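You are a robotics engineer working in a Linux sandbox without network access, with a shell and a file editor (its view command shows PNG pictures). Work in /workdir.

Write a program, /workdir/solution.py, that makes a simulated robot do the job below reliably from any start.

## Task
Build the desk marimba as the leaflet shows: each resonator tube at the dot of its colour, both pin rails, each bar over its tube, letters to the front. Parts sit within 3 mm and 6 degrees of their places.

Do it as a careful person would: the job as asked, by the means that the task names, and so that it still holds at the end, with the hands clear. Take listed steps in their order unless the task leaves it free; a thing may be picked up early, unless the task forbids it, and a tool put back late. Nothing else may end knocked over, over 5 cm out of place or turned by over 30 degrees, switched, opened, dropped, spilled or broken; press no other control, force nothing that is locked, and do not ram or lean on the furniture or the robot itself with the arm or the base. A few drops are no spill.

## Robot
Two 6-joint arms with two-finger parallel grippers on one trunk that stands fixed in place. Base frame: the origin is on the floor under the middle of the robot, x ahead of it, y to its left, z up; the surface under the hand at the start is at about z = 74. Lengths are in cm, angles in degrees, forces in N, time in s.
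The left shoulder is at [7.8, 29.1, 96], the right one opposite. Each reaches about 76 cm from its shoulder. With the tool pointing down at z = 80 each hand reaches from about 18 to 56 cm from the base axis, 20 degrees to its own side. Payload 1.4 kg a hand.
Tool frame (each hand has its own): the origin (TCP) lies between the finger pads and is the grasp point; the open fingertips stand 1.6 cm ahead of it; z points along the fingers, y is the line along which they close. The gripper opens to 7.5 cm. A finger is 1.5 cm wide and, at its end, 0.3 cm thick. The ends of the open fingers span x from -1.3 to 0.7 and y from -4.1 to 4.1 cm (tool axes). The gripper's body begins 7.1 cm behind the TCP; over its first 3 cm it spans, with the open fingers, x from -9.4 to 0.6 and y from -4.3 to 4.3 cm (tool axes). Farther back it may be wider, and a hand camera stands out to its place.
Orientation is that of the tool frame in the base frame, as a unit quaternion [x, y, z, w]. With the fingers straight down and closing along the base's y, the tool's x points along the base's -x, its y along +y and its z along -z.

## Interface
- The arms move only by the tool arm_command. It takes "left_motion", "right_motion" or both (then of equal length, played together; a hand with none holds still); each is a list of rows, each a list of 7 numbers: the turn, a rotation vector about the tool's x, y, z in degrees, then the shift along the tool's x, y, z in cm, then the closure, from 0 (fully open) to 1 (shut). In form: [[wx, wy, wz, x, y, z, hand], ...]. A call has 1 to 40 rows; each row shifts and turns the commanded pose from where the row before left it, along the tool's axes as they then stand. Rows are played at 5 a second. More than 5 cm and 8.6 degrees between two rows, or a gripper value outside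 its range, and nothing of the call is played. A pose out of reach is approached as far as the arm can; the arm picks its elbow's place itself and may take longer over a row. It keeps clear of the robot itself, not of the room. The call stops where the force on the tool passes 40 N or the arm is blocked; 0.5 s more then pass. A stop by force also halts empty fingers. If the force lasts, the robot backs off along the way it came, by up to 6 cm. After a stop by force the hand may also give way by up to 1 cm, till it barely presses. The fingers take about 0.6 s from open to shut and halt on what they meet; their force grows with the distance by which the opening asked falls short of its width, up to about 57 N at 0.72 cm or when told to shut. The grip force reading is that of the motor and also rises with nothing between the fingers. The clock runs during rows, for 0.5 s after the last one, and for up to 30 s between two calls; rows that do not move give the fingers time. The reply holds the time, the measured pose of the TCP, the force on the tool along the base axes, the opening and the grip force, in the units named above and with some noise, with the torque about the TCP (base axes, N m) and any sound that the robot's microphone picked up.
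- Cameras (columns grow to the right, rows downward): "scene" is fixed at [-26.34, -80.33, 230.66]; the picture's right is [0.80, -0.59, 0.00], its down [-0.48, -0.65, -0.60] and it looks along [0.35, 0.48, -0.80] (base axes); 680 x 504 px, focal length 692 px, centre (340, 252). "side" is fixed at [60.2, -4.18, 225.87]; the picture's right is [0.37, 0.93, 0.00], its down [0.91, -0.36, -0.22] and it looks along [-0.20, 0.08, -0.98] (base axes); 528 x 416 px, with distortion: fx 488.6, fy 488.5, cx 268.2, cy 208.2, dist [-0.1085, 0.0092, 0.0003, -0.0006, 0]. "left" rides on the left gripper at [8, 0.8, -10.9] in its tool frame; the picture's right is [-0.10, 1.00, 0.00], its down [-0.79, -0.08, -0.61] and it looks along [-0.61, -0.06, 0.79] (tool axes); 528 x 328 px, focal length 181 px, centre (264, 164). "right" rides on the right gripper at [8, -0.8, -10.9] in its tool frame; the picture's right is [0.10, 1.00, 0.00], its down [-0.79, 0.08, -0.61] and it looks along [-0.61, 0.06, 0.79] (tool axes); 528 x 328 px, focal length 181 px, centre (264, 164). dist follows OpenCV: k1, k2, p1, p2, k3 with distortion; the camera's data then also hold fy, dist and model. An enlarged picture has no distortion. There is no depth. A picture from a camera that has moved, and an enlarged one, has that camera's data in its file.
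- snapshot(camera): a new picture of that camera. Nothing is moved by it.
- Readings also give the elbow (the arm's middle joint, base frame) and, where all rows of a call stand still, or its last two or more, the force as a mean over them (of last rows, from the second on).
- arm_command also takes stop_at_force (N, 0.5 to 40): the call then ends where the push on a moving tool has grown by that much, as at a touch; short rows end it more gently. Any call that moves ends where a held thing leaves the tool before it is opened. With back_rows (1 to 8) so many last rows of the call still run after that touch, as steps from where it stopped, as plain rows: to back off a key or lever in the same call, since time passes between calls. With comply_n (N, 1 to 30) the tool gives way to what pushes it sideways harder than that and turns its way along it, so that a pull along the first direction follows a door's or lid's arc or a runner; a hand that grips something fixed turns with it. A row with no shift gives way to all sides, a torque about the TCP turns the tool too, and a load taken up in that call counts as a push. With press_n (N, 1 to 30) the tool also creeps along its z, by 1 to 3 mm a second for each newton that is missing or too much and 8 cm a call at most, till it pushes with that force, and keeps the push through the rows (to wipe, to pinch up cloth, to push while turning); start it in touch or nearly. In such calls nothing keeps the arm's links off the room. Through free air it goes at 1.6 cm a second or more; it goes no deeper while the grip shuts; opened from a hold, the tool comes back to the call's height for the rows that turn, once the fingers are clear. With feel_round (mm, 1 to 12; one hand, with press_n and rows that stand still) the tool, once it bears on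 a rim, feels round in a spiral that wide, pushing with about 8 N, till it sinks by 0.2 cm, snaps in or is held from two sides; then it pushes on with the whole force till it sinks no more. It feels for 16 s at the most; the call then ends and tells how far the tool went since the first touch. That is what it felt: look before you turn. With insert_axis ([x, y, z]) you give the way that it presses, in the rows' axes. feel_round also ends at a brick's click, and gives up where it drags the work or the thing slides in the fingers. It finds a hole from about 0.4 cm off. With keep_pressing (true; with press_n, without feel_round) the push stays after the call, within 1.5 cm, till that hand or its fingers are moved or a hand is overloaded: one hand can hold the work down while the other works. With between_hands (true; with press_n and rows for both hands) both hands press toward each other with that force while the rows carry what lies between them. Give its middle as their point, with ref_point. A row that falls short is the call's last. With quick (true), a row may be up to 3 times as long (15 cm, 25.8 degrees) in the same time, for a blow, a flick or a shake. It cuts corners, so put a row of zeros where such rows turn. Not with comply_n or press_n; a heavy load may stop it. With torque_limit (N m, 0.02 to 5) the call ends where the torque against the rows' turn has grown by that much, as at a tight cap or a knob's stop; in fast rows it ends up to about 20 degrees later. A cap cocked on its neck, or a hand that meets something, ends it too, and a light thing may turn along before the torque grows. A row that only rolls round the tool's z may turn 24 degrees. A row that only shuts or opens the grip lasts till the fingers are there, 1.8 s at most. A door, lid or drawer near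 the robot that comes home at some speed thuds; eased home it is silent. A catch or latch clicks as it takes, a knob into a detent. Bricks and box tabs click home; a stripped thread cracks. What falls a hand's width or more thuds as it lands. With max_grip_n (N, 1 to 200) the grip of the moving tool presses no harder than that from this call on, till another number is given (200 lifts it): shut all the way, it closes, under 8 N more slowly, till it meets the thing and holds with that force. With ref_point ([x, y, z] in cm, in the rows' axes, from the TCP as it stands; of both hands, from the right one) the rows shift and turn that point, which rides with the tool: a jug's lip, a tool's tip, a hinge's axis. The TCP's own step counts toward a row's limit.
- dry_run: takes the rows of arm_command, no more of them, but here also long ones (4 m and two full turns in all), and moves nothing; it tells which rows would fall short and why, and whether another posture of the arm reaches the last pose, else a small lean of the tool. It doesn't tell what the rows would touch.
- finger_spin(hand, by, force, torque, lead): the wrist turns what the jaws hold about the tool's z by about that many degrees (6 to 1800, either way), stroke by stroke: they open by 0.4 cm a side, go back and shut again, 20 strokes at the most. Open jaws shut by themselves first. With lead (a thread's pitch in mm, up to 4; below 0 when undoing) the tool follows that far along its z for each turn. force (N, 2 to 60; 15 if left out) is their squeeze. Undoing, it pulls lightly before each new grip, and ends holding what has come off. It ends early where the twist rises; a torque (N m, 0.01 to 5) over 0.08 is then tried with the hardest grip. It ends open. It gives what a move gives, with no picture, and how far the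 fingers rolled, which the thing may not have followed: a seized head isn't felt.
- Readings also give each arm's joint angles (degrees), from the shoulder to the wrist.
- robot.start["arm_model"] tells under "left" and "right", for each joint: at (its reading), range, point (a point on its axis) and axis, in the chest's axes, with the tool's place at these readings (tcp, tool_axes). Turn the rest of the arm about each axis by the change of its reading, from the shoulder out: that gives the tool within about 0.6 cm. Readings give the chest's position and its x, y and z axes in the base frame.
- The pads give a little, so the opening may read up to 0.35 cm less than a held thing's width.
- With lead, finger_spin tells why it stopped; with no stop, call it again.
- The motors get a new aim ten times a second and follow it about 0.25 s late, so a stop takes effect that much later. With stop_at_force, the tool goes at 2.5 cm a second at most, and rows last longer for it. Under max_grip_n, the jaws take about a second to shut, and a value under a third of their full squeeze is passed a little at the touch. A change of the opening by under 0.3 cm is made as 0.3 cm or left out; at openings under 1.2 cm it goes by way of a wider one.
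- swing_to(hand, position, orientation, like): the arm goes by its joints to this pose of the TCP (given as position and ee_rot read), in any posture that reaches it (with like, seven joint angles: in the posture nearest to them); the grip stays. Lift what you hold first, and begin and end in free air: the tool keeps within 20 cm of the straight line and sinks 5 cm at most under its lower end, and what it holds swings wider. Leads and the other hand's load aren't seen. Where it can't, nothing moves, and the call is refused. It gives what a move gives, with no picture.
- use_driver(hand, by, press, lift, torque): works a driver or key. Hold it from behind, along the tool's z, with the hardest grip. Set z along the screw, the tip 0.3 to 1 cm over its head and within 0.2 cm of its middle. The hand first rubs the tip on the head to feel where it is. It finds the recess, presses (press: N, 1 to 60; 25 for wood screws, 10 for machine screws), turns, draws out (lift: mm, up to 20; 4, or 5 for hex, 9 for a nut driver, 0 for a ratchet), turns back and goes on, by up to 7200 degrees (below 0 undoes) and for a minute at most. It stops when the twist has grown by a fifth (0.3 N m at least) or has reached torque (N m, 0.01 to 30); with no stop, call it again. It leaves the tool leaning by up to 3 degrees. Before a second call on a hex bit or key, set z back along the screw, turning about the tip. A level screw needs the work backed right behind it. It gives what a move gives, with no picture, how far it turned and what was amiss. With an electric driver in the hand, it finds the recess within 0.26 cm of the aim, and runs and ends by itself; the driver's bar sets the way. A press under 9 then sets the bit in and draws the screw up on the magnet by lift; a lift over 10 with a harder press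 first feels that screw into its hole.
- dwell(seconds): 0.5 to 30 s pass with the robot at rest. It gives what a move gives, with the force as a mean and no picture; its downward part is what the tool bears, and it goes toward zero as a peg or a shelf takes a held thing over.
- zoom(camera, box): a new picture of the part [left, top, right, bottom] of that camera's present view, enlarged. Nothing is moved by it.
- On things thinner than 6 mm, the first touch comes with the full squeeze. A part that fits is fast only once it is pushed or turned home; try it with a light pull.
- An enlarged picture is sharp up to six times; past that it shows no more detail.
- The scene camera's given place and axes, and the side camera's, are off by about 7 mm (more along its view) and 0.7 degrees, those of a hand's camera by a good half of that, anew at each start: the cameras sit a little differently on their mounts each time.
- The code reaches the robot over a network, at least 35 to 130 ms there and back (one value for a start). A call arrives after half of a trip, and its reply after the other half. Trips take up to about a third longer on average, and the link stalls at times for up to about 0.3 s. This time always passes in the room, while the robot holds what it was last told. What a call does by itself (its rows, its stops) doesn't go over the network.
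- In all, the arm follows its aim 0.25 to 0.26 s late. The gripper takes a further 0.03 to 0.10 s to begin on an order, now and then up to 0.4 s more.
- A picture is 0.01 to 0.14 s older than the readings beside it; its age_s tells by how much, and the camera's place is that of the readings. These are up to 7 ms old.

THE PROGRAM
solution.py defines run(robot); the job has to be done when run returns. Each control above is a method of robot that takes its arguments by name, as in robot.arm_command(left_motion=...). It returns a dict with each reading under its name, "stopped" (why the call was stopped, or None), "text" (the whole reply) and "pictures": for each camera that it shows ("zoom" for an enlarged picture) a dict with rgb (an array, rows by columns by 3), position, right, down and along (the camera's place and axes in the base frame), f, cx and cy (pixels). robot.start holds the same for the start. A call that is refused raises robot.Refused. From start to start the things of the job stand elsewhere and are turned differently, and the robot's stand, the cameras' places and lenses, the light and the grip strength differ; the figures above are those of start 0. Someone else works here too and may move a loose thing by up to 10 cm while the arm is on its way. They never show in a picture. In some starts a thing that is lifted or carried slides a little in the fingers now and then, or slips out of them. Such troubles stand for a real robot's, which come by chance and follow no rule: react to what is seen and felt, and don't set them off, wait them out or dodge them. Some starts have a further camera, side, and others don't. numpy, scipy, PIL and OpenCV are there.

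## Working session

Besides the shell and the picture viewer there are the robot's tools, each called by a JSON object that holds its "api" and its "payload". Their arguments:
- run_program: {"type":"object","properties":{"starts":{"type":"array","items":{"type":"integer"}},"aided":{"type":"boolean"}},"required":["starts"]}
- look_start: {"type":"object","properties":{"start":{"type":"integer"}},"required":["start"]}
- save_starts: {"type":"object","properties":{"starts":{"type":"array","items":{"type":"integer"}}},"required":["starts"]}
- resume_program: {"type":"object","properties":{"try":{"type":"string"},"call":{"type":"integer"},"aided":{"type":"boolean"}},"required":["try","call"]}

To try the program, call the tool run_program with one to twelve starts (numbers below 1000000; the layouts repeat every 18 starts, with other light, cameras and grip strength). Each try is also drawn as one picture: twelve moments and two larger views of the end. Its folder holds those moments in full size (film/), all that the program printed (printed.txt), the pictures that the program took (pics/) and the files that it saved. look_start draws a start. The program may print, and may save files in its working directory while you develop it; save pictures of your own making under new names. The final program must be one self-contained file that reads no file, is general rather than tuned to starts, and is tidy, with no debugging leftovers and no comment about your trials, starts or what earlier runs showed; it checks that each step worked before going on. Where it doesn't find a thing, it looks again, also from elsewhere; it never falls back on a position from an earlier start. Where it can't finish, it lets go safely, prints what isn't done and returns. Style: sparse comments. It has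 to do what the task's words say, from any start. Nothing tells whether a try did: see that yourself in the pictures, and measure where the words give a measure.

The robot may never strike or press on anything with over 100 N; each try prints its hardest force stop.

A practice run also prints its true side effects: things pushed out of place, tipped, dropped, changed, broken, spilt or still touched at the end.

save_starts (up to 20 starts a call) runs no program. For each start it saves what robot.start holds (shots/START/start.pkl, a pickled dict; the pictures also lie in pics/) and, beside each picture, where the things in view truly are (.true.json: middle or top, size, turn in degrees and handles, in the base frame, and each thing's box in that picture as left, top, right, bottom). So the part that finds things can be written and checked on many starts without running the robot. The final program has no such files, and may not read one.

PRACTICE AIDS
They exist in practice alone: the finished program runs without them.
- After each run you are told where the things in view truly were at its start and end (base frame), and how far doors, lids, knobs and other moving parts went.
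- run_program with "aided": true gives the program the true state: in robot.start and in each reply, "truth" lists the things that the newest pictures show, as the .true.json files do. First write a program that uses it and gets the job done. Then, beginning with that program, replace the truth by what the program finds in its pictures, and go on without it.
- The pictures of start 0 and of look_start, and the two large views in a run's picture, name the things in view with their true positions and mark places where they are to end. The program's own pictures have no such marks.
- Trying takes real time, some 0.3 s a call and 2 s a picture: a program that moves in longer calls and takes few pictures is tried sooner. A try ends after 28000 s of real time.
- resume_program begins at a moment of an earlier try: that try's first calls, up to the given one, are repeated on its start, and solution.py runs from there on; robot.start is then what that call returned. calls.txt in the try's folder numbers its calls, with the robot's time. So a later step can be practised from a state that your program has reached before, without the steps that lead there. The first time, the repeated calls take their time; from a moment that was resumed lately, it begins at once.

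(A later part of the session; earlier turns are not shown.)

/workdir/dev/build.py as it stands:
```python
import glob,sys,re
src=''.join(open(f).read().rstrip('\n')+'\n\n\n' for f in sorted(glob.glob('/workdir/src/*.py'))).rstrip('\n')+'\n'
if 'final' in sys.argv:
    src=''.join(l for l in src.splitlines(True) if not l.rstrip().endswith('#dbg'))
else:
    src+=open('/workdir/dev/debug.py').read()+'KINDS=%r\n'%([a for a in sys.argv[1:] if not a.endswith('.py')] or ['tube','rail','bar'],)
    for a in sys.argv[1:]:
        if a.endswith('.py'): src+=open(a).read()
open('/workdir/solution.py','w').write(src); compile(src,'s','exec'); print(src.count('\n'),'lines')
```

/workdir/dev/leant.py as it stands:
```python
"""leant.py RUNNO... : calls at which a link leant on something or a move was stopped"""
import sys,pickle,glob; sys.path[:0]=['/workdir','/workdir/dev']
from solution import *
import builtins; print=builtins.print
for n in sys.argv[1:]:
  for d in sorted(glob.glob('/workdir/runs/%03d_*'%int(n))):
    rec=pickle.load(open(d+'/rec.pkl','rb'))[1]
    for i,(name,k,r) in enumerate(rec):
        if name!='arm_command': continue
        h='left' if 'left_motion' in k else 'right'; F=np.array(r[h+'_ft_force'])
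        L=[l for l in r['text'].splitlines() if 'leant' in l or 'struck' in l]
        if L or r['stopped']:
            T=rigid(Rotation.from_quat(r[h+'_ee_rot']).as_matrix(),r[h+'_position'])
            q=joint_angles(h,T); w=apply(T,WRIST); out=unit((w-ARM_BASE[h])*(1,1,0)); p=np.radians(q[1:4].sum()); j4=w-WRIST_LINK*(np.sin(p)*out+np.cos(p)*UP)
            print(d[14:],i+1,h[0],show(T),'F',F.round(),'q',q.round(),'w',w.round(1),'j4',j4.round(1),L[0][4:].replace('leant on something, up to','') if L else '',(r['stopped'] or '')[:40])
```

{"api": "run_program", "payload": {"starts": [7,15,13,17,5,10,6,0], "aided": true}}

```text
start 7: the program ran to its end; ended at 1539 s after 987 calls; force stops 0; side effects: dm bar7 was dropped, not set down; dm bar8 was dropped, not set down; dm rail1 was dropped, not set down; dm bar4 was dropped, not set down; picture: runs/023_start7/film.png
truly, at the start (base frame, cm): marimba frame middle [37.7, 1.0, 78.9], turned -90.0 degrees; resonator tube middle [23.0, 37.0, 77.7], turned -105.0 degrees; tone bar middle [47.7, -30.3, 74.7], turned -95.0 degrees; resonator tube middle [29.6, -30.0, 77.2], turned -83.0 degrees; tone bar middle [45.9, 28.9, 74.7], turned -91.0 degrees; resonator tube middle [22.2, 23.5, 76.8], turned -102.0 degrees; tone bar middle [38.8, 35.4, 74.7], turned -88.0 degrees; resonator tube middle [22.3, -44.4, 76.6], turned -77.0 degrees; tone bar middle [36.6, -44.2, 74.7], turned -99.0 degrees; resonator tube middle [19.3, 45.9, 76.3], turned -60.0 degrees; tone bar middle [36.7, -22.9, 74.7], turned -89.0 degrees; resonator tube middle [18.5, -24.2, 76.0], turned -95.0 degrees; tone bar middle [41.1, 46.4, 74.7], turned -122.0 degrees; resonator tube middle [24.6, 30.2, 75.7], turned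 -125.0 degrees; tone bar middle [38.6, 23.3, 74.7], turned -91.0 degrees; resonator tube middle [21.1, -38.1, 75.6], turned -65.0 degrees
truly, at the end (base frame, cm): marimba frame middle [37.7, 1.0, 78.9], turned -90.0 degrees; resonator tube middle [23.0, 37.0, 77.7], turned -105.0 degrees; tone bar middle [37.4, 15.4, 84.4], turned -90.0 degrees; resonator tube middle [29.6, -30.0, 77.2], turned -83.0 degrees; tone bar middle [37.6, 11.3, 84.4], turned -90.0 degrees; resonator tube middle [22.2, 23.5, 76.8], turned -102.0 degrees; tone bar middle [37.6, 7.0, 84.4], turned -90.0 degrees; resonator tube middle [22.3, -44.4, 76.6], turned -77.0 degrees; tone bar middle [36.5, -18.4, 75.7], turned -79.0 degrees; resonator tube middle [19.3, 45.9, 76.3], turned -60.0 degrees; tone bar middle [37.7, -1.0, 84.4], turned -90.0 degrees; resonator tube middle [18.5, -24.2, 76.0], turned -95.0 degrees; tone bar middle [37.7, -5.3, 84.4], turned -90.0 degrees; resonator tube middle [24.6, 30.2, 75.7], turned -125.0 degrees; tone bar middle [38.1, 22.5, 75.7], turned 94.0 degrees; resonator tube middle [21.1, -38.1, 75.6], turned -65.0 degrees
front rail: the front rail slipped out
red bar: the place of the red bar is out of reach
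orange bar: the orange bar slipped out
green bar: the green bar slipped out
teal bar: no way to take the teal bar to its place
teal bar: no way to take the teal bar to its place
teal bar: no way to take the teal bar to its place
teal bar: no way to take the teal bar to its place
purple bar: the purple bar slipped out
purple bar: no way to take the purple bar to its place
pink bar: the pink bar slipped out
green bar: the green bar is not where it was
green bar: no way to take the green bar to its place
purple bar: the purple bar is not where it was
purple bar: the purple bar is not where it was
purple bar: the purple bar is not where it was
purple bar: the purple bar is not where it was
purple bar: the purple bar is not where it was
green bar: no way to take the green bar to its place
purple bar: the purple bar is not where it was
purple bar: no way to take the purple bar to its place
Stopped: a step of the leaflet could not be finished
Not in place: red tube, orange tube, yellow tube, green tube, teal tube, blue tube, purple

start 15: the program ran to its end; ended at 1100 s after 680 calls; force stops 0; side effects: none; picture: runs/023_start15/film.png
truly, at the start (base frame, cm): marimba frame middle [50.5, 10.4, 78.9], turned 102.0 degrees; resonator tube middle [36.7, 53.2, 77.7], turned -97.0 degrees; tone bar middle [50.3, -20.7, 74.7], turned -86.0 degrees; resonator tube middle [29.4, -22.0, 77.2], turned -86.0 degrees; tone bar middle [45.2, 40.3, 74.7], turned -94.0 degrees; resonator tube middle [30.8, 33.6, 76.8], turned -105.0 degrees; tone bar middle [44.6, 46.1, 74.7], turned -89.0 degrees; resonator tube middle [29.3, -38.9, 76.6], turned -87.0 degrees; tone bar middle [42.7, -36.1, 74.7], turned -114.0 degrees; resonator tube middle [28.6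, 51.3, 76.3], turned -63.0 degrees; tone bar middle [44.5, -12.9, 74.7], turned -92.0 degrees; resonator tube middle [31.6, -15.3, 76.0], turned -87.0 degrees; tone bar middle [50.1, 56.3, 74.7], turned -75.0 degrees; resonator tube middle [24.2, 35.8, 75.7], turned -112.0 degrees; tone bar middle [44.5, 33.5, 74.7], turned -90.0 degrees; resonator tube middle [23.9, -22.5, 75.6], turned -90.0 degrees
truly, at the end (base frame, cm): marimba frame middle [50.5, 10.4, 78.9], turned 102.0 degrees; resonator tube middle [36.7, 53.2, 77.7], turned -97.0 degrees; tone bar middle [53.7, -3.7, 84.4], turned 102.0 degrees; resonator tube middle [29.4, -22.0, 77.2], turned -86.0 degrees; tone bar middle [52.8, 0.3, 84.4], turned 102.0 degrees; resonator tube middle [26.9, 36.7, 75.7], turned 165.0 degrees; tone bar middle [52.0, 4.3, 84.4], turned 102.0 degrees; resonator tube middle [29.3, -38.9, 76.6], turned -87.0 degrees; tone bar middle [51.0, 8.3, 84.4], turned 102.0 degrees; resonator tube middle [28.6, 51.3, 76.3], turned -63.0 degrees; tone bar middle [50.1, 12.3, 84.4], turned 102.0 degrees; resonator tube middle [31.6, -15.3, 76.0], turned -87.0 degrees; tone bar middle [49.2, 16.3, 84.4], turned 102.0 degrees; resonator tube middle [23.4, 35.9, 75.7], turned -122.0 degrees; tone bar middle [48.4, 20.3, 84.4], turned 102.0 degrees; resonator tube middle [23.9, -22.5, 75.6], turned -90.0 degrees
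front rail: the front rail slipped out
orange bar: the orange bar is not where it was
orange bar: the orange bar slipped out
yellow bar: the yellow bar slipped out
teal bar: the teal bar slipped out
purple bar: the purple bar slipped out
Not in place: red tube, orange tube, yellow tube, green tube, teal tube, blue tube, purple

start 13: the program ran to its end; ended at 713 s after 521 calls; force stops 0; side effects: none; picture: runs/023_start13/film.png
truly, at the start (base frame, cm): marimba frame middle [39.8, 9.8, 78.9], turned -94.0 degrees; resonator tube middle [21.0, 47.4, 77.7], turned -89.0 degrees; tone bar middle [44.1, -21.1, 74.7], turned -85.0 degrees; resonator tube middle [27.4, -21.2, 77.2], turned -91.0 degrees; tone bar middle [40.0, 39.0, 74.7], turned -88.0 degrees; resonator tube middle [19.5, 30.5, 76.8], turned -104.0 degrees; tone bar middle [37.5, 46.5, 74.7], turned -94.0 degrees; resonator tube middle [28.0, -38.5, 76.6], turned -112.0 degrees; tone bar middle [47.8, -33.5, 74.7], turned -94.0 degrees; resonator tube middle [18.0, 54.4, 76.3], turned -103.0 degrees; tone bar middle [48.2, -13.8, 74.7], turned -94.0 degrees; resonator tube middle [32.1, -14.5, 76.0], turned -82.0 degrees; tone bar middle [37.4, 55.0, 74.7], turned -73.0 degrees; resonator tube middle [22.5, 37.5, 75.7], turned -76.0 degrees; tone bar middle [39.5, 33.5, 74.7], turned -90.0 degrees; resonator tube middle [20.0, -25.9, 75.6], turned -127.0 degrees
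truly, at the end (base frame, cm): marimba frame middle [39.8, 9.8, 78.9], turned -94.0 degrees; resonator tube middle [21.0, 47.4, 77.7], turned -89.0 degrees; tone bar middle [40.7, 24.2, 84.4], turned -94.0 degrees; resonator tube middle [27.4, -21.2, 77.2], turned -91.0 degrees; tone bar middle [40.5, 20.2, 84.4], turned -94.0 degrees; tone bar middle [40.4, 16.1, 84.4], turned -94.0 degrees; resonator tube middle [28.0, -38.5, 76.6], turned -112.0 degrees; tone bar middle [39.9, 11.9, 84.4], turned -94.0 degrees; resonator tube middle [18.0, 54.4, 76.3], turned -103.0 degrees; tone bar middle [39.6, 7.9, 84.4], turned -94.0 degrees; resonator tube middle [32.1, -14.5, 76.0], turned -82.0 degrees; tone bar middle [39.4, 3.8, 84.4], turned -94.0 degrees; resonator tube middle [21.5, 38.1, 75.7], turned -71.0 degrees; tone bar middle [39.1, -0.3, 84.4], turned -94.0 degrees; resonator tube middle [20.0, -25.9, 75.6], turned -127.0 degrees; tone bar middle [38.8, -4.5, 84.4], turned -94.0 degrees
front rail: the front rail slipped out
orange bar: the orange bar slipped out
yellow bar: the yellow bar slipped out
blue bar: the blue bar slipped out
purple bar: the purple bar slipped out
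purple bar: the fingers did not get round the purple bar
Not in place: red tube, orange tube, yellow tube, green tube, teal tube, blue tube, purple

start 17: the program ran to its end; ended at 934 s after 631 calls; force stops 0; side effects: none; picture: runs/023_start17/film.png
truly, at the start (base frame, cm): marimba frame middle [48.8, -5.3, 78.9], turned -92.0 degrees; resonator tube middle [30.4, 31.7, 77.7], turned -93.0 degrees; tone bar middle [48.6, -35.4, 74.7], turned -96.0 degrees; resonator tube middle [33.3, -36.3, 77.2], turned -53.0 degrees; tone bar middle [53.4, 24.2, 74.7], turned -88.0 degrees; resonator tube middle [35.5, 18.4, 76.8], turned -67.0 degrees; tone bar middle [50.2, 31.2, 74.7], turned -92.0 degrees; resonator tube middle [39.7, -54.3, 76.6], turned -77.0 degrees; tone bar middle [57.4, -51.5, 74.7], turned -106.0 degrees; resonator tube middle [35.7, 39.6, 76.3], turned -69.0 degrees; tone bar middle [50.0, -27.7, 74.7], turned -91.0 degrees; resonator tube middle [36.9, -27.3, 76.0], turned -88.0 degrees; tone bar middle [56.1, 41.0, 74.7], turned -64.0 degrees; resonator tube middle [27.5, 23.2, 75.7], turned -91.0 degrees; tone bar middle [49.6, 17.3, 74.7], turned -93.0 degrees; resonator tube middle [34.8, -42.4, 75.6], turned -91.0 degrees
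truly, at the end (base frame, cm): marimba frame middle [48.8, -5.3, 78.9], turned -92.0 degrees; resonator tube middle [30.4, 31.7, 77.7], turned -93.0 degrees; tone bar middle [49.3, 9.2, 84.4], turned -92.0 degrees; resonator tube middle [33.3, -36.3, 77.2], turned -53.0 degrees; tone bar middle [49.2, 5.0, 84.4], turned -93.0 degrees; resonator tube middle [35.5, 18.4, 76.8], turned -67.0 degrees; tone bar middle [49.0, 1.0, 84.4], turned -92.0 degrees; resonator tube middle [39.7, -54.3, 76.6], turned -77.0 degrees; tone bar middle [48.8, -3.1, 84.4], turned -92.0 degrees; resonator tube middle [35.7, 39.6, 76.3], turned -69.0 degrees; tone bar middle [48.7, -7.2, 84.4], turned -92.0 degrees; resonator tube middle [36.9, -27.3, 76.0], turned -88.0 degrees; tone bar middle [48.7, -11.3, 84.4], turned -92.0 degrees; resonator tube middle [27.5, 23.2, 75.7], turned -91.0 degrees; tone bar middle [48.4, -15.5, 84.4], turned -92.0 degrees; resonator tube middle [34.8, -42.4, 75.6], turned -91.0 degrees
rear rail: the rear rail slipped out
yellow bar: the yellow bar slipped out
green bar: the green bar slipped out
purple bar: the purple bar slipped out
purple bar: the fingers did not get round the purple bar
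purple bar: the purple bar slipped out
pink bar: the pink bar slipped out
Not in place: red tube, orange tube, yellow tube, green tube, teal tube, blue tube, purple

start 5: the program ran to its end; ended at 1139 s after 733 calls; force stops 0; side effects: none; picture: runs/023_start5/film.png
truly, at the start (base frame, cm): marimba frame middle [48.3, 10.9, 78.9], turned -96.0 degrees; resonator tube middle [31.4, 45.6, 77.7], turned -111.0 degrees; tone bar middle [48.6, -22.0, 74.7], turned -88.0 degrees; resonator tube middle [32.6, -20.2, 77.2], turned -103.0 degrees; tone bar middle [47.4, 40.2, 74.7], turned -88.0 degrees; resonator tube middle [29.8, 32.9, 76.8], turned -65.0 degrees; tone bar middle [47.5, 46.8, 74.7], turned -86.0 degrees; resonator tube middle [44.1, -38.4, 76.6], turned -113.0 degrees; tone bar middle [61.0, -37.0, 74.7], turned -92.0 degrees; resonator tube middle [34.0, 54.8, 76.3], turned -109.0 degrees; tone bar middle [47.5, -14.6, 74.7], turned 86.0 degrees; resonator tube middle [33.5, -14.5, 76.0], turned -90.0 degrees; tone bar middle [55.6, 56.8, 74.7], turned -97.0 degrees; resonator tube middle [31.0, 39.3, 75.7], turned -83.0 degrees; tone bar middle [49.9, 34.1, 74.7], turned -94.0 degrees; resonator tube middle [30.5, -29.5, 75.6], turned -95.0 degrees
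truly, at the end (base frame, cm): marimba frame middle [48.3, 10.9, 78.9], turned -96.0 degrees; resonator tube middle [31.4, 45.6, 77.7], turned -111.0 degrees; tone bar middle [49.9, 25.3, 84.4], turned -96.0 degrees; resonator tube middle [32.6, -20.2, 77.2], turned -103.0 degrees; tone bar middle [49.4, 21.2, 84.4], turned -96.0 degrees; resonator tube middle [30.1, 33.0, 76.8], turned -66.0 degrees; tone bar middle [49.0, 17.0, 84.4], turned -96.0 degrees; resonator tube middle [44.1, -38.4, 76.6], turned -113.0 degrees; tone bar middle [48.5, 12.9, 84.4], turned -96.0 degrees; resonator tube middle [34.0, 54.8, 76.3], turned -109.0 degrees; tone bar middle [48.2, 9.0, 84.4], turned -96.0 degrees; resonator tube middle [33.1, -14.4, 76.0], turned -91.0 degrees; tone bar middle [47.7, 4.9, 84.4], turned -96.0 degrees; resonator tube middle [31.0, 39.3, 75.7], turned -83.0 degrees; tone bar middle [47.4, 0.8, 84.4], turned -96.0 degrees; resonator tube middle [30.5, -29.5, 75.6], turned -95.0 degrees
rear rail: the rear rail slipped out
red bar: the red bar slipped out
red bar: the red bar is not where it was
red bar: the red bar is not where it was
orange bar: the orange bar slipped out
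yellow bar: the yellow bar slipped out
yellow bar: no way to take the yellow bar to its place
pink bar: the pink bar slipped out
yellow bar: the yellow bar is not where it was
Not in place: red tube, orange tube, yellow tube, green tube, teal tube, blue tube, purple

start 10: the program ran to its end; ended at 1031 s after 656 calls; force stops 0; side effects: none; picture: runs/023_start10/film.png
truly, at the start (base frame, cm): marimba frame middle [48.6, -0.5, 78.9], turned -84.0 degrees; resonator tube middle [34.5, 33.7, 77.7], turned -95.0 degrees; tone bar middle [42.7, -31.3, 74.7], turned -94.0 degrees; resonator tube middle [22.8, -24.1, 77.2], turned -84.0 degrees; tone bar middle [48.6, 30.0, 74.7], turned -91.0 degrees; resonator tube middle [34.0, 25.5, 76.8], turned -94.0 degrees; tone bar middle [49.2, 36.3, 74.7], turned -89.0 degrees; resonator tube middle [27.9, -48.1, 76.6], turned -124.0 degrees; tone bar middle [48.1, -44.1, 74.7], turned -79.0 degrees; resonator tube middle [24.8, 42.1, 76.3], turned -126.0 degrees; tone bar middle [42.6, -23.3, 74.7], turned -89.0 degrees; resonator tube middle [28.6, -24.7, 76.0], turned -102.0 degrees; tone bar middle [49.8, 46.4, 74.7], turned -80.0 degrees; resonator tube middle [28.0, 24.6, 75.7], turned -96.0 degrees; tone bar middle [50.4, 22.6, 74.7], turned -89.0 degrees; resonator tube middle [25.5, -38.1, 75.6], turned -53.0 degrees
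truly, at the end (base frame, cm): marimba frame middle [48.6, -0.5, 78.9], turned -84.0 degrees; resonator tube middle [34.5, 33.7, 77.7], turned -95.0 degrees; tone bar middle [47.2, 14.0, 84.4], turned -84.0 degrees; resonator tube middle [22.8, -24.1, 77.2], turned -84.0 degrees; tone bar middle [47.6, 9.9, 84.4], turned -84.0 degrees; resonator tube middle [34.0, 25.5, 76.8], turned -94.0 degrees; tone bar middle [48.0, 5.8, 84.4], turned -84.0 degrees; resonator tube middle [27.9, -48.1, 76.6], turned -124.0 degrees; tone bar middle [48.3, 1.6, 84.4], turned -84.0 degrees; resonator tube middle [24.8, 42.1, 76.3], turned -126.0 degrees; tone bar middle [48.8, -2.4, 84.4], turned -84.0 degrees; resonator tube middle [28.6, -24.7, 76.0], turned -102.0 degrees; tone bar middle [49.2, -6.4, 84.4], turned -84.0 degrees; resonator tube middle [28.0, 24.6, 75.7], turned -96.0 degrees; tone bar middle [49.8, -10.5, 84.4], turned -84.0 degrees; resonator tube middle [25.5, -38.1, 75.6], turned -53.0 degrees
rear rail: the rear rail slipped out
yellow bar: the yellow bar slipped out
green bar: the green bar slipped out
green bar: the green bar is not where it was
blue bar: the blue bar slipped out
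pink bar: the pink bar slipped out
Not in place: red tube, orange tube, yellow tube, green tube, teal tube, blue tube, purple

start 6: the program ran to its end; ended at 901 s after 576 calls; force stops 0; side effects: none; picture: runs/023_start6/film.png
truly, at the start (base frame, cm): marimba frame middle [44.9, 4.6, 78.9], turned -112.0 degrees; resonator tube middle [23.4, 42.2, 77.7], turned -99.0 degrees; tone bar middle [42.4, -26.5, 74.7], turned -88.0 degrees; resonator tube middle [19.4, -24.8, 77.2], turned -99.0 degrees; tone bar middle [41.0, 34.1, 74.7], turned -89.0 degrees; resonator tube middle [22.7, 29.3, 76.8], turned -73.0 degrees; tone bar middle [40.7, 41.4, 74.7], turned -97.0 degrees; resonator tube middle [24.6, -39.0, 76.6], turned -92.0 degrees; tone bar middle [46.0, -39.5, 74.7], turned -104.0 degrees; resonator tube middle [24.0, 50.9, 76.3], turned -54.0 degrees; tone bar middle [37.9, -20.5, 74.7], turned -86.0 degrees; resonator tube middle [19.6, -19.1, 76.0], turned -104.0 degrees; tone bar middle [43.8, 52.0, 74.7], turned -96.0 degrees; resonator tube middle [17.8, 35.5, 75.7], turned -99.0 degrees; tone bar middle [40.8, 28.1, 74.7], turned -91.0 degrees; resonator tube middle [22.2, -33.0, 75.6], turned -86.0 degrees
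truly, at the end (base frame, cm): marimba frame middle [44.9, 4.6, 78.9], turned -112.0 degrees; resonator tube middle [23.4, 42.2, 77.7], turned -99.0 degrees; tone bar middle [50.3, 18.1, 84.4], turned -112.0 degrees; resonator tube middle [19.4, -24.8, 77.2], turned -99.0 degrees; tone bar middle [48.7, 14.2, 84.4], turned -112.0 degrees; resonator tube middle [22.7, 29.3, 76.8], turned -73.0 degrees; tone bar middle [47.3, 10.5, 84.4], turned -112.0 degrees; resonator tube middle [24.6, -39.0, 76.6], turned -92.0 degrees; tone bar middle [45.7, 6.7, 84.4], turned -112.0 degrees; resonator tube middle [24.0, 50.9, 76.3], turned -54.0 degrees; tone bar middle [44.2, 2.9, 84.4], turned -112.0 degrees; resonator tube middle [19.6, -19.1, 76.0], turned -104.0 degrees; tone bar middle [42.7, -0.9, 84.4], turned -112.0 degrees; resonator tube middle [17.8, 35.5, 75.7], turned -99.0 degrees; tone bar middle [41.3, -4.8, 84.4], turned -112.0 degrees; resonator tube middle [22.2, -33.0, 75.6], turned -86.0 degrees
front rail: the front rail slipped out
red bar: the red bar slipped out
green bar: the green bar slipped out
teal bar: the teal bar slipped out
pink bar: the pink bar slipped out
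Not in place: red tube, orange tube, yellow tube, green tube, teal tube, blue tube, purple

start 0: the program ran to its end; ended at 1136 s after 680 calls; force stops 0; side effects: none; picture: runs/023_start0/film.png
truly, at the start (base frame, cm): marimba frame middle [44.8, 10.1, 78.9], turned 86.0 degrees; resonator tube middle [17.8, 45.5, 77.7], turned -97.0 degrees; tone bar middle [39.0, -20.8, 74.7], turned -90.0 degrees; resonator tube middle [32.1, -14.3, 77.2], turned -78.0 degrees; tone bar middle [38.1, 40.0, 74.7], turned -89.0 degrees; resonator tube middle [23.5, 33.5, 76.8], turned -90.0 degrees; tone bar middle [42.7, 45.8, 74.7], turned -88.0 degrees; resonator tube middle [30.9, -30.7, 76.6], turned -103.0 degrees; tone bar middle [39.7, -38.0, 74.7], turned -97.0 degrees; resonator tube middle [21.6, 53.2, 76.3], turned -123.0 degrees; tone bar middle [45.3, -14.0, 74.7], turned -84.0 degrees; resonator tube middle [20.8, -16.0, 76.0], turned -78.0 degrees; tone bar middle [43.2, 55.6, 74.7], turned -77.0 degrees; resonator tube middle [25.9, 45.8, 75.7], turned -69.0 degrees; tone bar middle [35.2, 34.6, 74.7], turned -90.0 degrees; resonator tube middle [19.5, -24.7, 75.6], turned -95.0 degrees
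truly, at the end (base frame, cm): marimba frame middle [44.8, 10.1, 78.9], turned 86.0 degrees; resonator tube middle [17.8, 45.5, 77.7], turned -97.0 degrees; tone bar middle [43.9, -4.3, 84.4], turned 86.0 degrees; resonator tube middle [32.1, -14.3, 77.2], turned -78.0 degrees; tone bar middle [44.2, -0.2, 84.4], turned 86.0 degrees; resonator tube middle [23.5, 33.5, 76.8], turned -90.0 degrees; tone bar middle [44.4, 3.9, 84.4], turned 86.0 degrees; resonator tube middle [30.9, -30.7, 76.6], turned -103.0 degrees; tone bar middle [44.6, 7.9, 84.4], turned 86.0 degrees; resonator tube middle [21.6, 53.2, 76.3], turned -123.0 degrees; tone bar middle [45.0, 12.0, 84.4], turned 86.0 degrees; resonator tube middle [20.8, -16.0, 76.0], turned -78.0 degrees; tone bar middle [45.2, 16.1, 84.4], turned 86.0 degrees; resonator tube middle [25.9, 45.8, 75.7], turned -69.0 degrees; tone bar middle [45.5, 20.2, 84.4], turned 86.0 degrees; resonator tube middle [19.5, -24.7, 75.6], turned -95.0 degrees
rear rail: the rear rail slipped out
yellow bar: the yellow bar slipped out
yellow bar: the yellow bar slipped out
green bar: the green bar slipped out
green bar: the green bar slipped out
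teal bar: the teal bar slipped out
blue bar: the blue bar slipped out
purple bar: the purple bar slipped out
pink bar: the pink bar slipped out
pink bar: the pink bar slipped out
Not in place: red tube, orange tube, yellow tube, green tube, teal tube, blue tube, purple
```

```bash
cd /workdir; sed -n 1,40p dev/drops.py | head -32; python3 dev/leant.py 23 | grep -v "the held" | sed -E 's/ +/ /g' | cut -c1-200; python3 dev/drops.py 23 12 2>&1 | cut -c1-150 | head -50
```

```text
import sys,pickle,re,glob,numpy as np
COL=("red","orange","yellow","green","teal","blue","purple","pink"); H=(7.35,6.5,5.7,5.3,4.6,4.0,3.5,3.3)
def same(name,t):
    a,b=name.split()
    if b=='rail': return 'rail' in t['name']
    k=COL.index(a); s=sorted(t['size'])
    if b=='tube': return 'tube' in t['name'] and abs(sum(s)-7.2-H[k])<.08
    return 'bar' in t['name'] and abs(s[2]-20.5+.7*k)<.2
if __name__=='__main__':
  for d in sorted(glob.glob(f'/workdir/runs/{int(sys.argv[1]):03d}_start*')):
    st,rec=pickle.load(open(d+'/rec.pkl','rb')); L=open(d+'/log.txt').read().splitlines()
    for j,l in enumerate(L):
        m=re.search(r'the (\w+ \w+) slipped out',l)
        if not m: continue
        c=int(l.split()[0]); name=m[1]; out=[]
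        for i in range(c,min(c+14,len(rec))):
            out=[(t['centre'],t['yaw'],t['tilt']) for t in rec[i][2].get('truth') or [] if same(name,t)]
            if out and i>c+1: break
        after=[]
        for l2 in L[j+1:]:
            if re.search(' plan |!!|=====',l2): after.append(re.sub(r'^ *(\d+) +\d+s',r'\1',l2).replace(name,'').replace('  ',' ').split('(')[0][:45])
            if '=====' in l2 or len(after)>int(sys.argv[2]): break
        print(d.split('/')[-1][-2:],c,name,'DROP' if any('DROP' in x for x in L[j-4:j]) else 'real',out,'|'.join(after))
t0 101 rear rail DROP [] 108 plan 0 left |141 ===== seated
t0 245 yellow bar real [([42.9, 45.7, 74.7], -88.0, 0)] 252 plan 0 left |262 !! DROP 0 33|263 !! : the slipped out|274 plan 0 left |292 plan 0 right |
t0 263 yellow bar DROP [([42.9, 45.6, 74.7], -88.0, 0)] 274 plan 0 left |292 plan 0 right |324 ===== seated
t0 335 green bar real [([41.1, -38.3, 74.7], -96.0, 0)] 342 plan 0 right |360 plan 0 left |372 !! : the slipped out|379 plan 0 left |405 ===== seated
t0 372 green bar real [([26.0, -0.2, 74.7], 0.0, 0)] 379 plan 0 left |405 ===== seated
t0 417 teal bar DROP [([31.0, 1.9, 74.7], -20.0, 0)] 425 plan 0 left |443 plan 0 left |469 ===== seated
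t0 480 blue bar DROP [([39.2, 43.6, 74.7], -58.0, 0)] 491 plan 0 left |509 plan 0 left |532 ===== seated
t0 561 purple bar real [([30.8, 18.7, 74.7], -32.0, 0)] 568 plan 0 left |593 ===== seated
t0 603 pink bar real [] 610 plan 0 right |620 !! DROP 0 23|621 !! : the slipped out|629 plan 0 right |648 plan 0 left |674 ===== seated
t0 621 pink bar DROP [] 629 plan 0 right |648 plan 0 left |674 ===== seated
10 63 rear rail DROP [] 80 plan 0 right |115 ===== seated
10 246 yellow bar DROP [([48.6, 27.1, 74.7], -78.0, 0)] 263 plan 0 left |288 ===== seated
10 300 green bar DROP [([48.8, -23.9, 76.2], 62.0, 180)] 316 plan 1 left |321 !! : the is not where it was|351 plan 1 right |370 plan 1 left |398 plan
10 467 blue bar DROP [([50.6, 40.2, 74.7], -83.0, 0)] 489 plan 0 left |507 plan 0 right |533 ===== seated
10 590 pink bar DROP [] 613 plan 0 right |650 ===== seated
13 106 front rail DROP [] 122 plan 0 left |156 ===== seated
13 217 orange bar DROP [([41.6, 39.3, 74.7], -88.0, 0)] 236 plan 0 left |261 ===== seated
13 272 yellow bar DROP [([37.6, 46.5, 74.7], -94.0, 0)] 287 plan 0 left |312 ===== seated
13 381 blue bar DROP [([31.6, 40.7, 74.7], -58.0, 0)] 396 plan 0 left |419 ===== seated
13 430 purple bar DROP [([39.3, 9.8, 86.5], -97.0, 22)] 451 plan 0 left |458 !! : the fingers did not get round the |465 plan 0 left |488 ===== seated
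15 64 front rail DROP [] 80 plan 0 left |117 ===== seated
15 238 orange bar DROP [([34.7, 29.2, 79.8], -106.0, 32)] 245 plan 0 left |263 plan 0 right |291 ===== seated
15 303 yellow bar DROP [([46.4, 39.5, 74.7], 78.0, 180)] 337 plan 1 left |355 plan 1 right |382 plan 0 left |407 ===== seated
15 465 teal bar DROP [([44.2, -11.9, 74.7], -91.0, 0)] 473 plan 0 right |492 plan 0 left |517 ===== seated
15 571 purple bar DROP [([45.6, 33.5, 74.7], -90.0, 0)] 578 plan 0 left |596 plan 0 left |620 ===== seated
17 63 rear rail DROP [] 79 plan 0 left |122 ===== seated
17 250 yellow bar DROP [([50.4, 31.1, 74.7], -90.0, 0)] 268 plan 0 left |306 ===== seated
17 319 green bar DROP [([57.1, -51.3, 74.7], -106.0, 0)] 345 plan 0 right |349 plan 0 right |373 ===== seated
17 453 purple bar DROP [([50.8, 18.0, 74.7], -93.0, 0)] 487 plan 0 left |494 !! : the fingers did not get round the |501 plan 0 left |519 plan 0 right
17 529 purple bar real [([33.3, -13.4, 74.7], -150.0, 0)] 536 plan 0 right |564 ===== seated
17 575 pink bar DROP [] 598 plan 0 right |625 ===== seated
t5 74 rear rail DROP [] 90 plan 1 left |118 plan 0 left |152 ===== seated
t5 210 red bar DROP [([46.6, -23.9, 74.7], 72.0, 180)] 225 plan 1 right |233 !! : the is not where it was|239 plan 1 right |246 !! : the is not where 
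t5 337 orange bar DROP [([48.0, 39.2, 74.7], -86.0, 0)] 360 plan 0 left |385 ===== seated
t5 396 yellow bar DROP [([50.8, 43.3, 74.7], 71.0, 180)] 415 !! : no way to take the to its place|415 ===== FAILED
t5 570 pink bar DROP [] 587 plan 0 right |611 ===== seated
t6 133 front rail DROP [] 149 plan 0 left |184 ===== seated
t6 201 red bar DROP [([43.3, -26.5, 74.7], -88.0, 0)] 212 plan 0 right |232 plan 0 left |258 ===== seated
t6 321 green bar DROP [([42.5, -30.8, 76.2], -93.0, 0)] 333 plan 0 right |352 plan 0 left |376 ===== seated
t6 388 teal bar DROP [([39.3, -20.0, 74.7], -86.0, 0)] 408 plan 0 right |413 plan 0 right |415 plan 0 right |441 ===== seated
t6 522 pink bar DROP [] 539 plan 0 right |569 ===== seated
t7 110 front rail DROP [] 126 plan 0 right |171 ===== seated
t7 248 orange bar DROP [([50.0, 27.6, 74.7], -87.0, 0)] 267 plan 0 left |292 ===== seated
t7 331 green bar DROP [([36.5, -18.4, 75.7], -79.0, 90)] 411 ===== FAILED
t7 553 purple bar DROP [([38.1, 22.5, 75.7], 94.0, 90)] 590 !! : no way to take the to its place|590 ===== FAILED
t7 602 pink bar DROP [] 619 plan 0 right |642 ===== seated
```

```bash
cd /workdir && ls && ls src dev && wc -l src/*.py && python3 dev/build.py final && wc -l solution.py
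```

```text
dev
pics
runs
shots
solution.py
src
start0
dev:
base0.py
bench_detect.py
bench_frame.py
boot.py
build.py
c_vision_old.py
cal.py
calls.py
colours.py
crop.py
d_kin_old.py
data.py
debug.py
drops.py
ed.py
entries.py
final.py
forces.py
jt.py
layouts.pkl
layouts.py
leant.py
lg
mont.py
noway.py
ov.py
plansim.py
replay.py
show_fit.py
touch.py
why.py
x_bars.py
x_drop.py
x_make.py

src:
a_geometry.py
b_parts.py
c_vision.py
d_kinematics.py
e_arm.py
f_desk.py
g_plan.py
h_job.py
  101 src/a_geometry.py
  162 src/b_parts.py
  340 src/c_vision.py
   99 src/d_kinematics.py
  193 src/e_arm.py
  246 src/f_desk.py
  184 src/g_plan.py
  357 src/h_job.py
 1682 total
1662 lines
1662 solution.py
```

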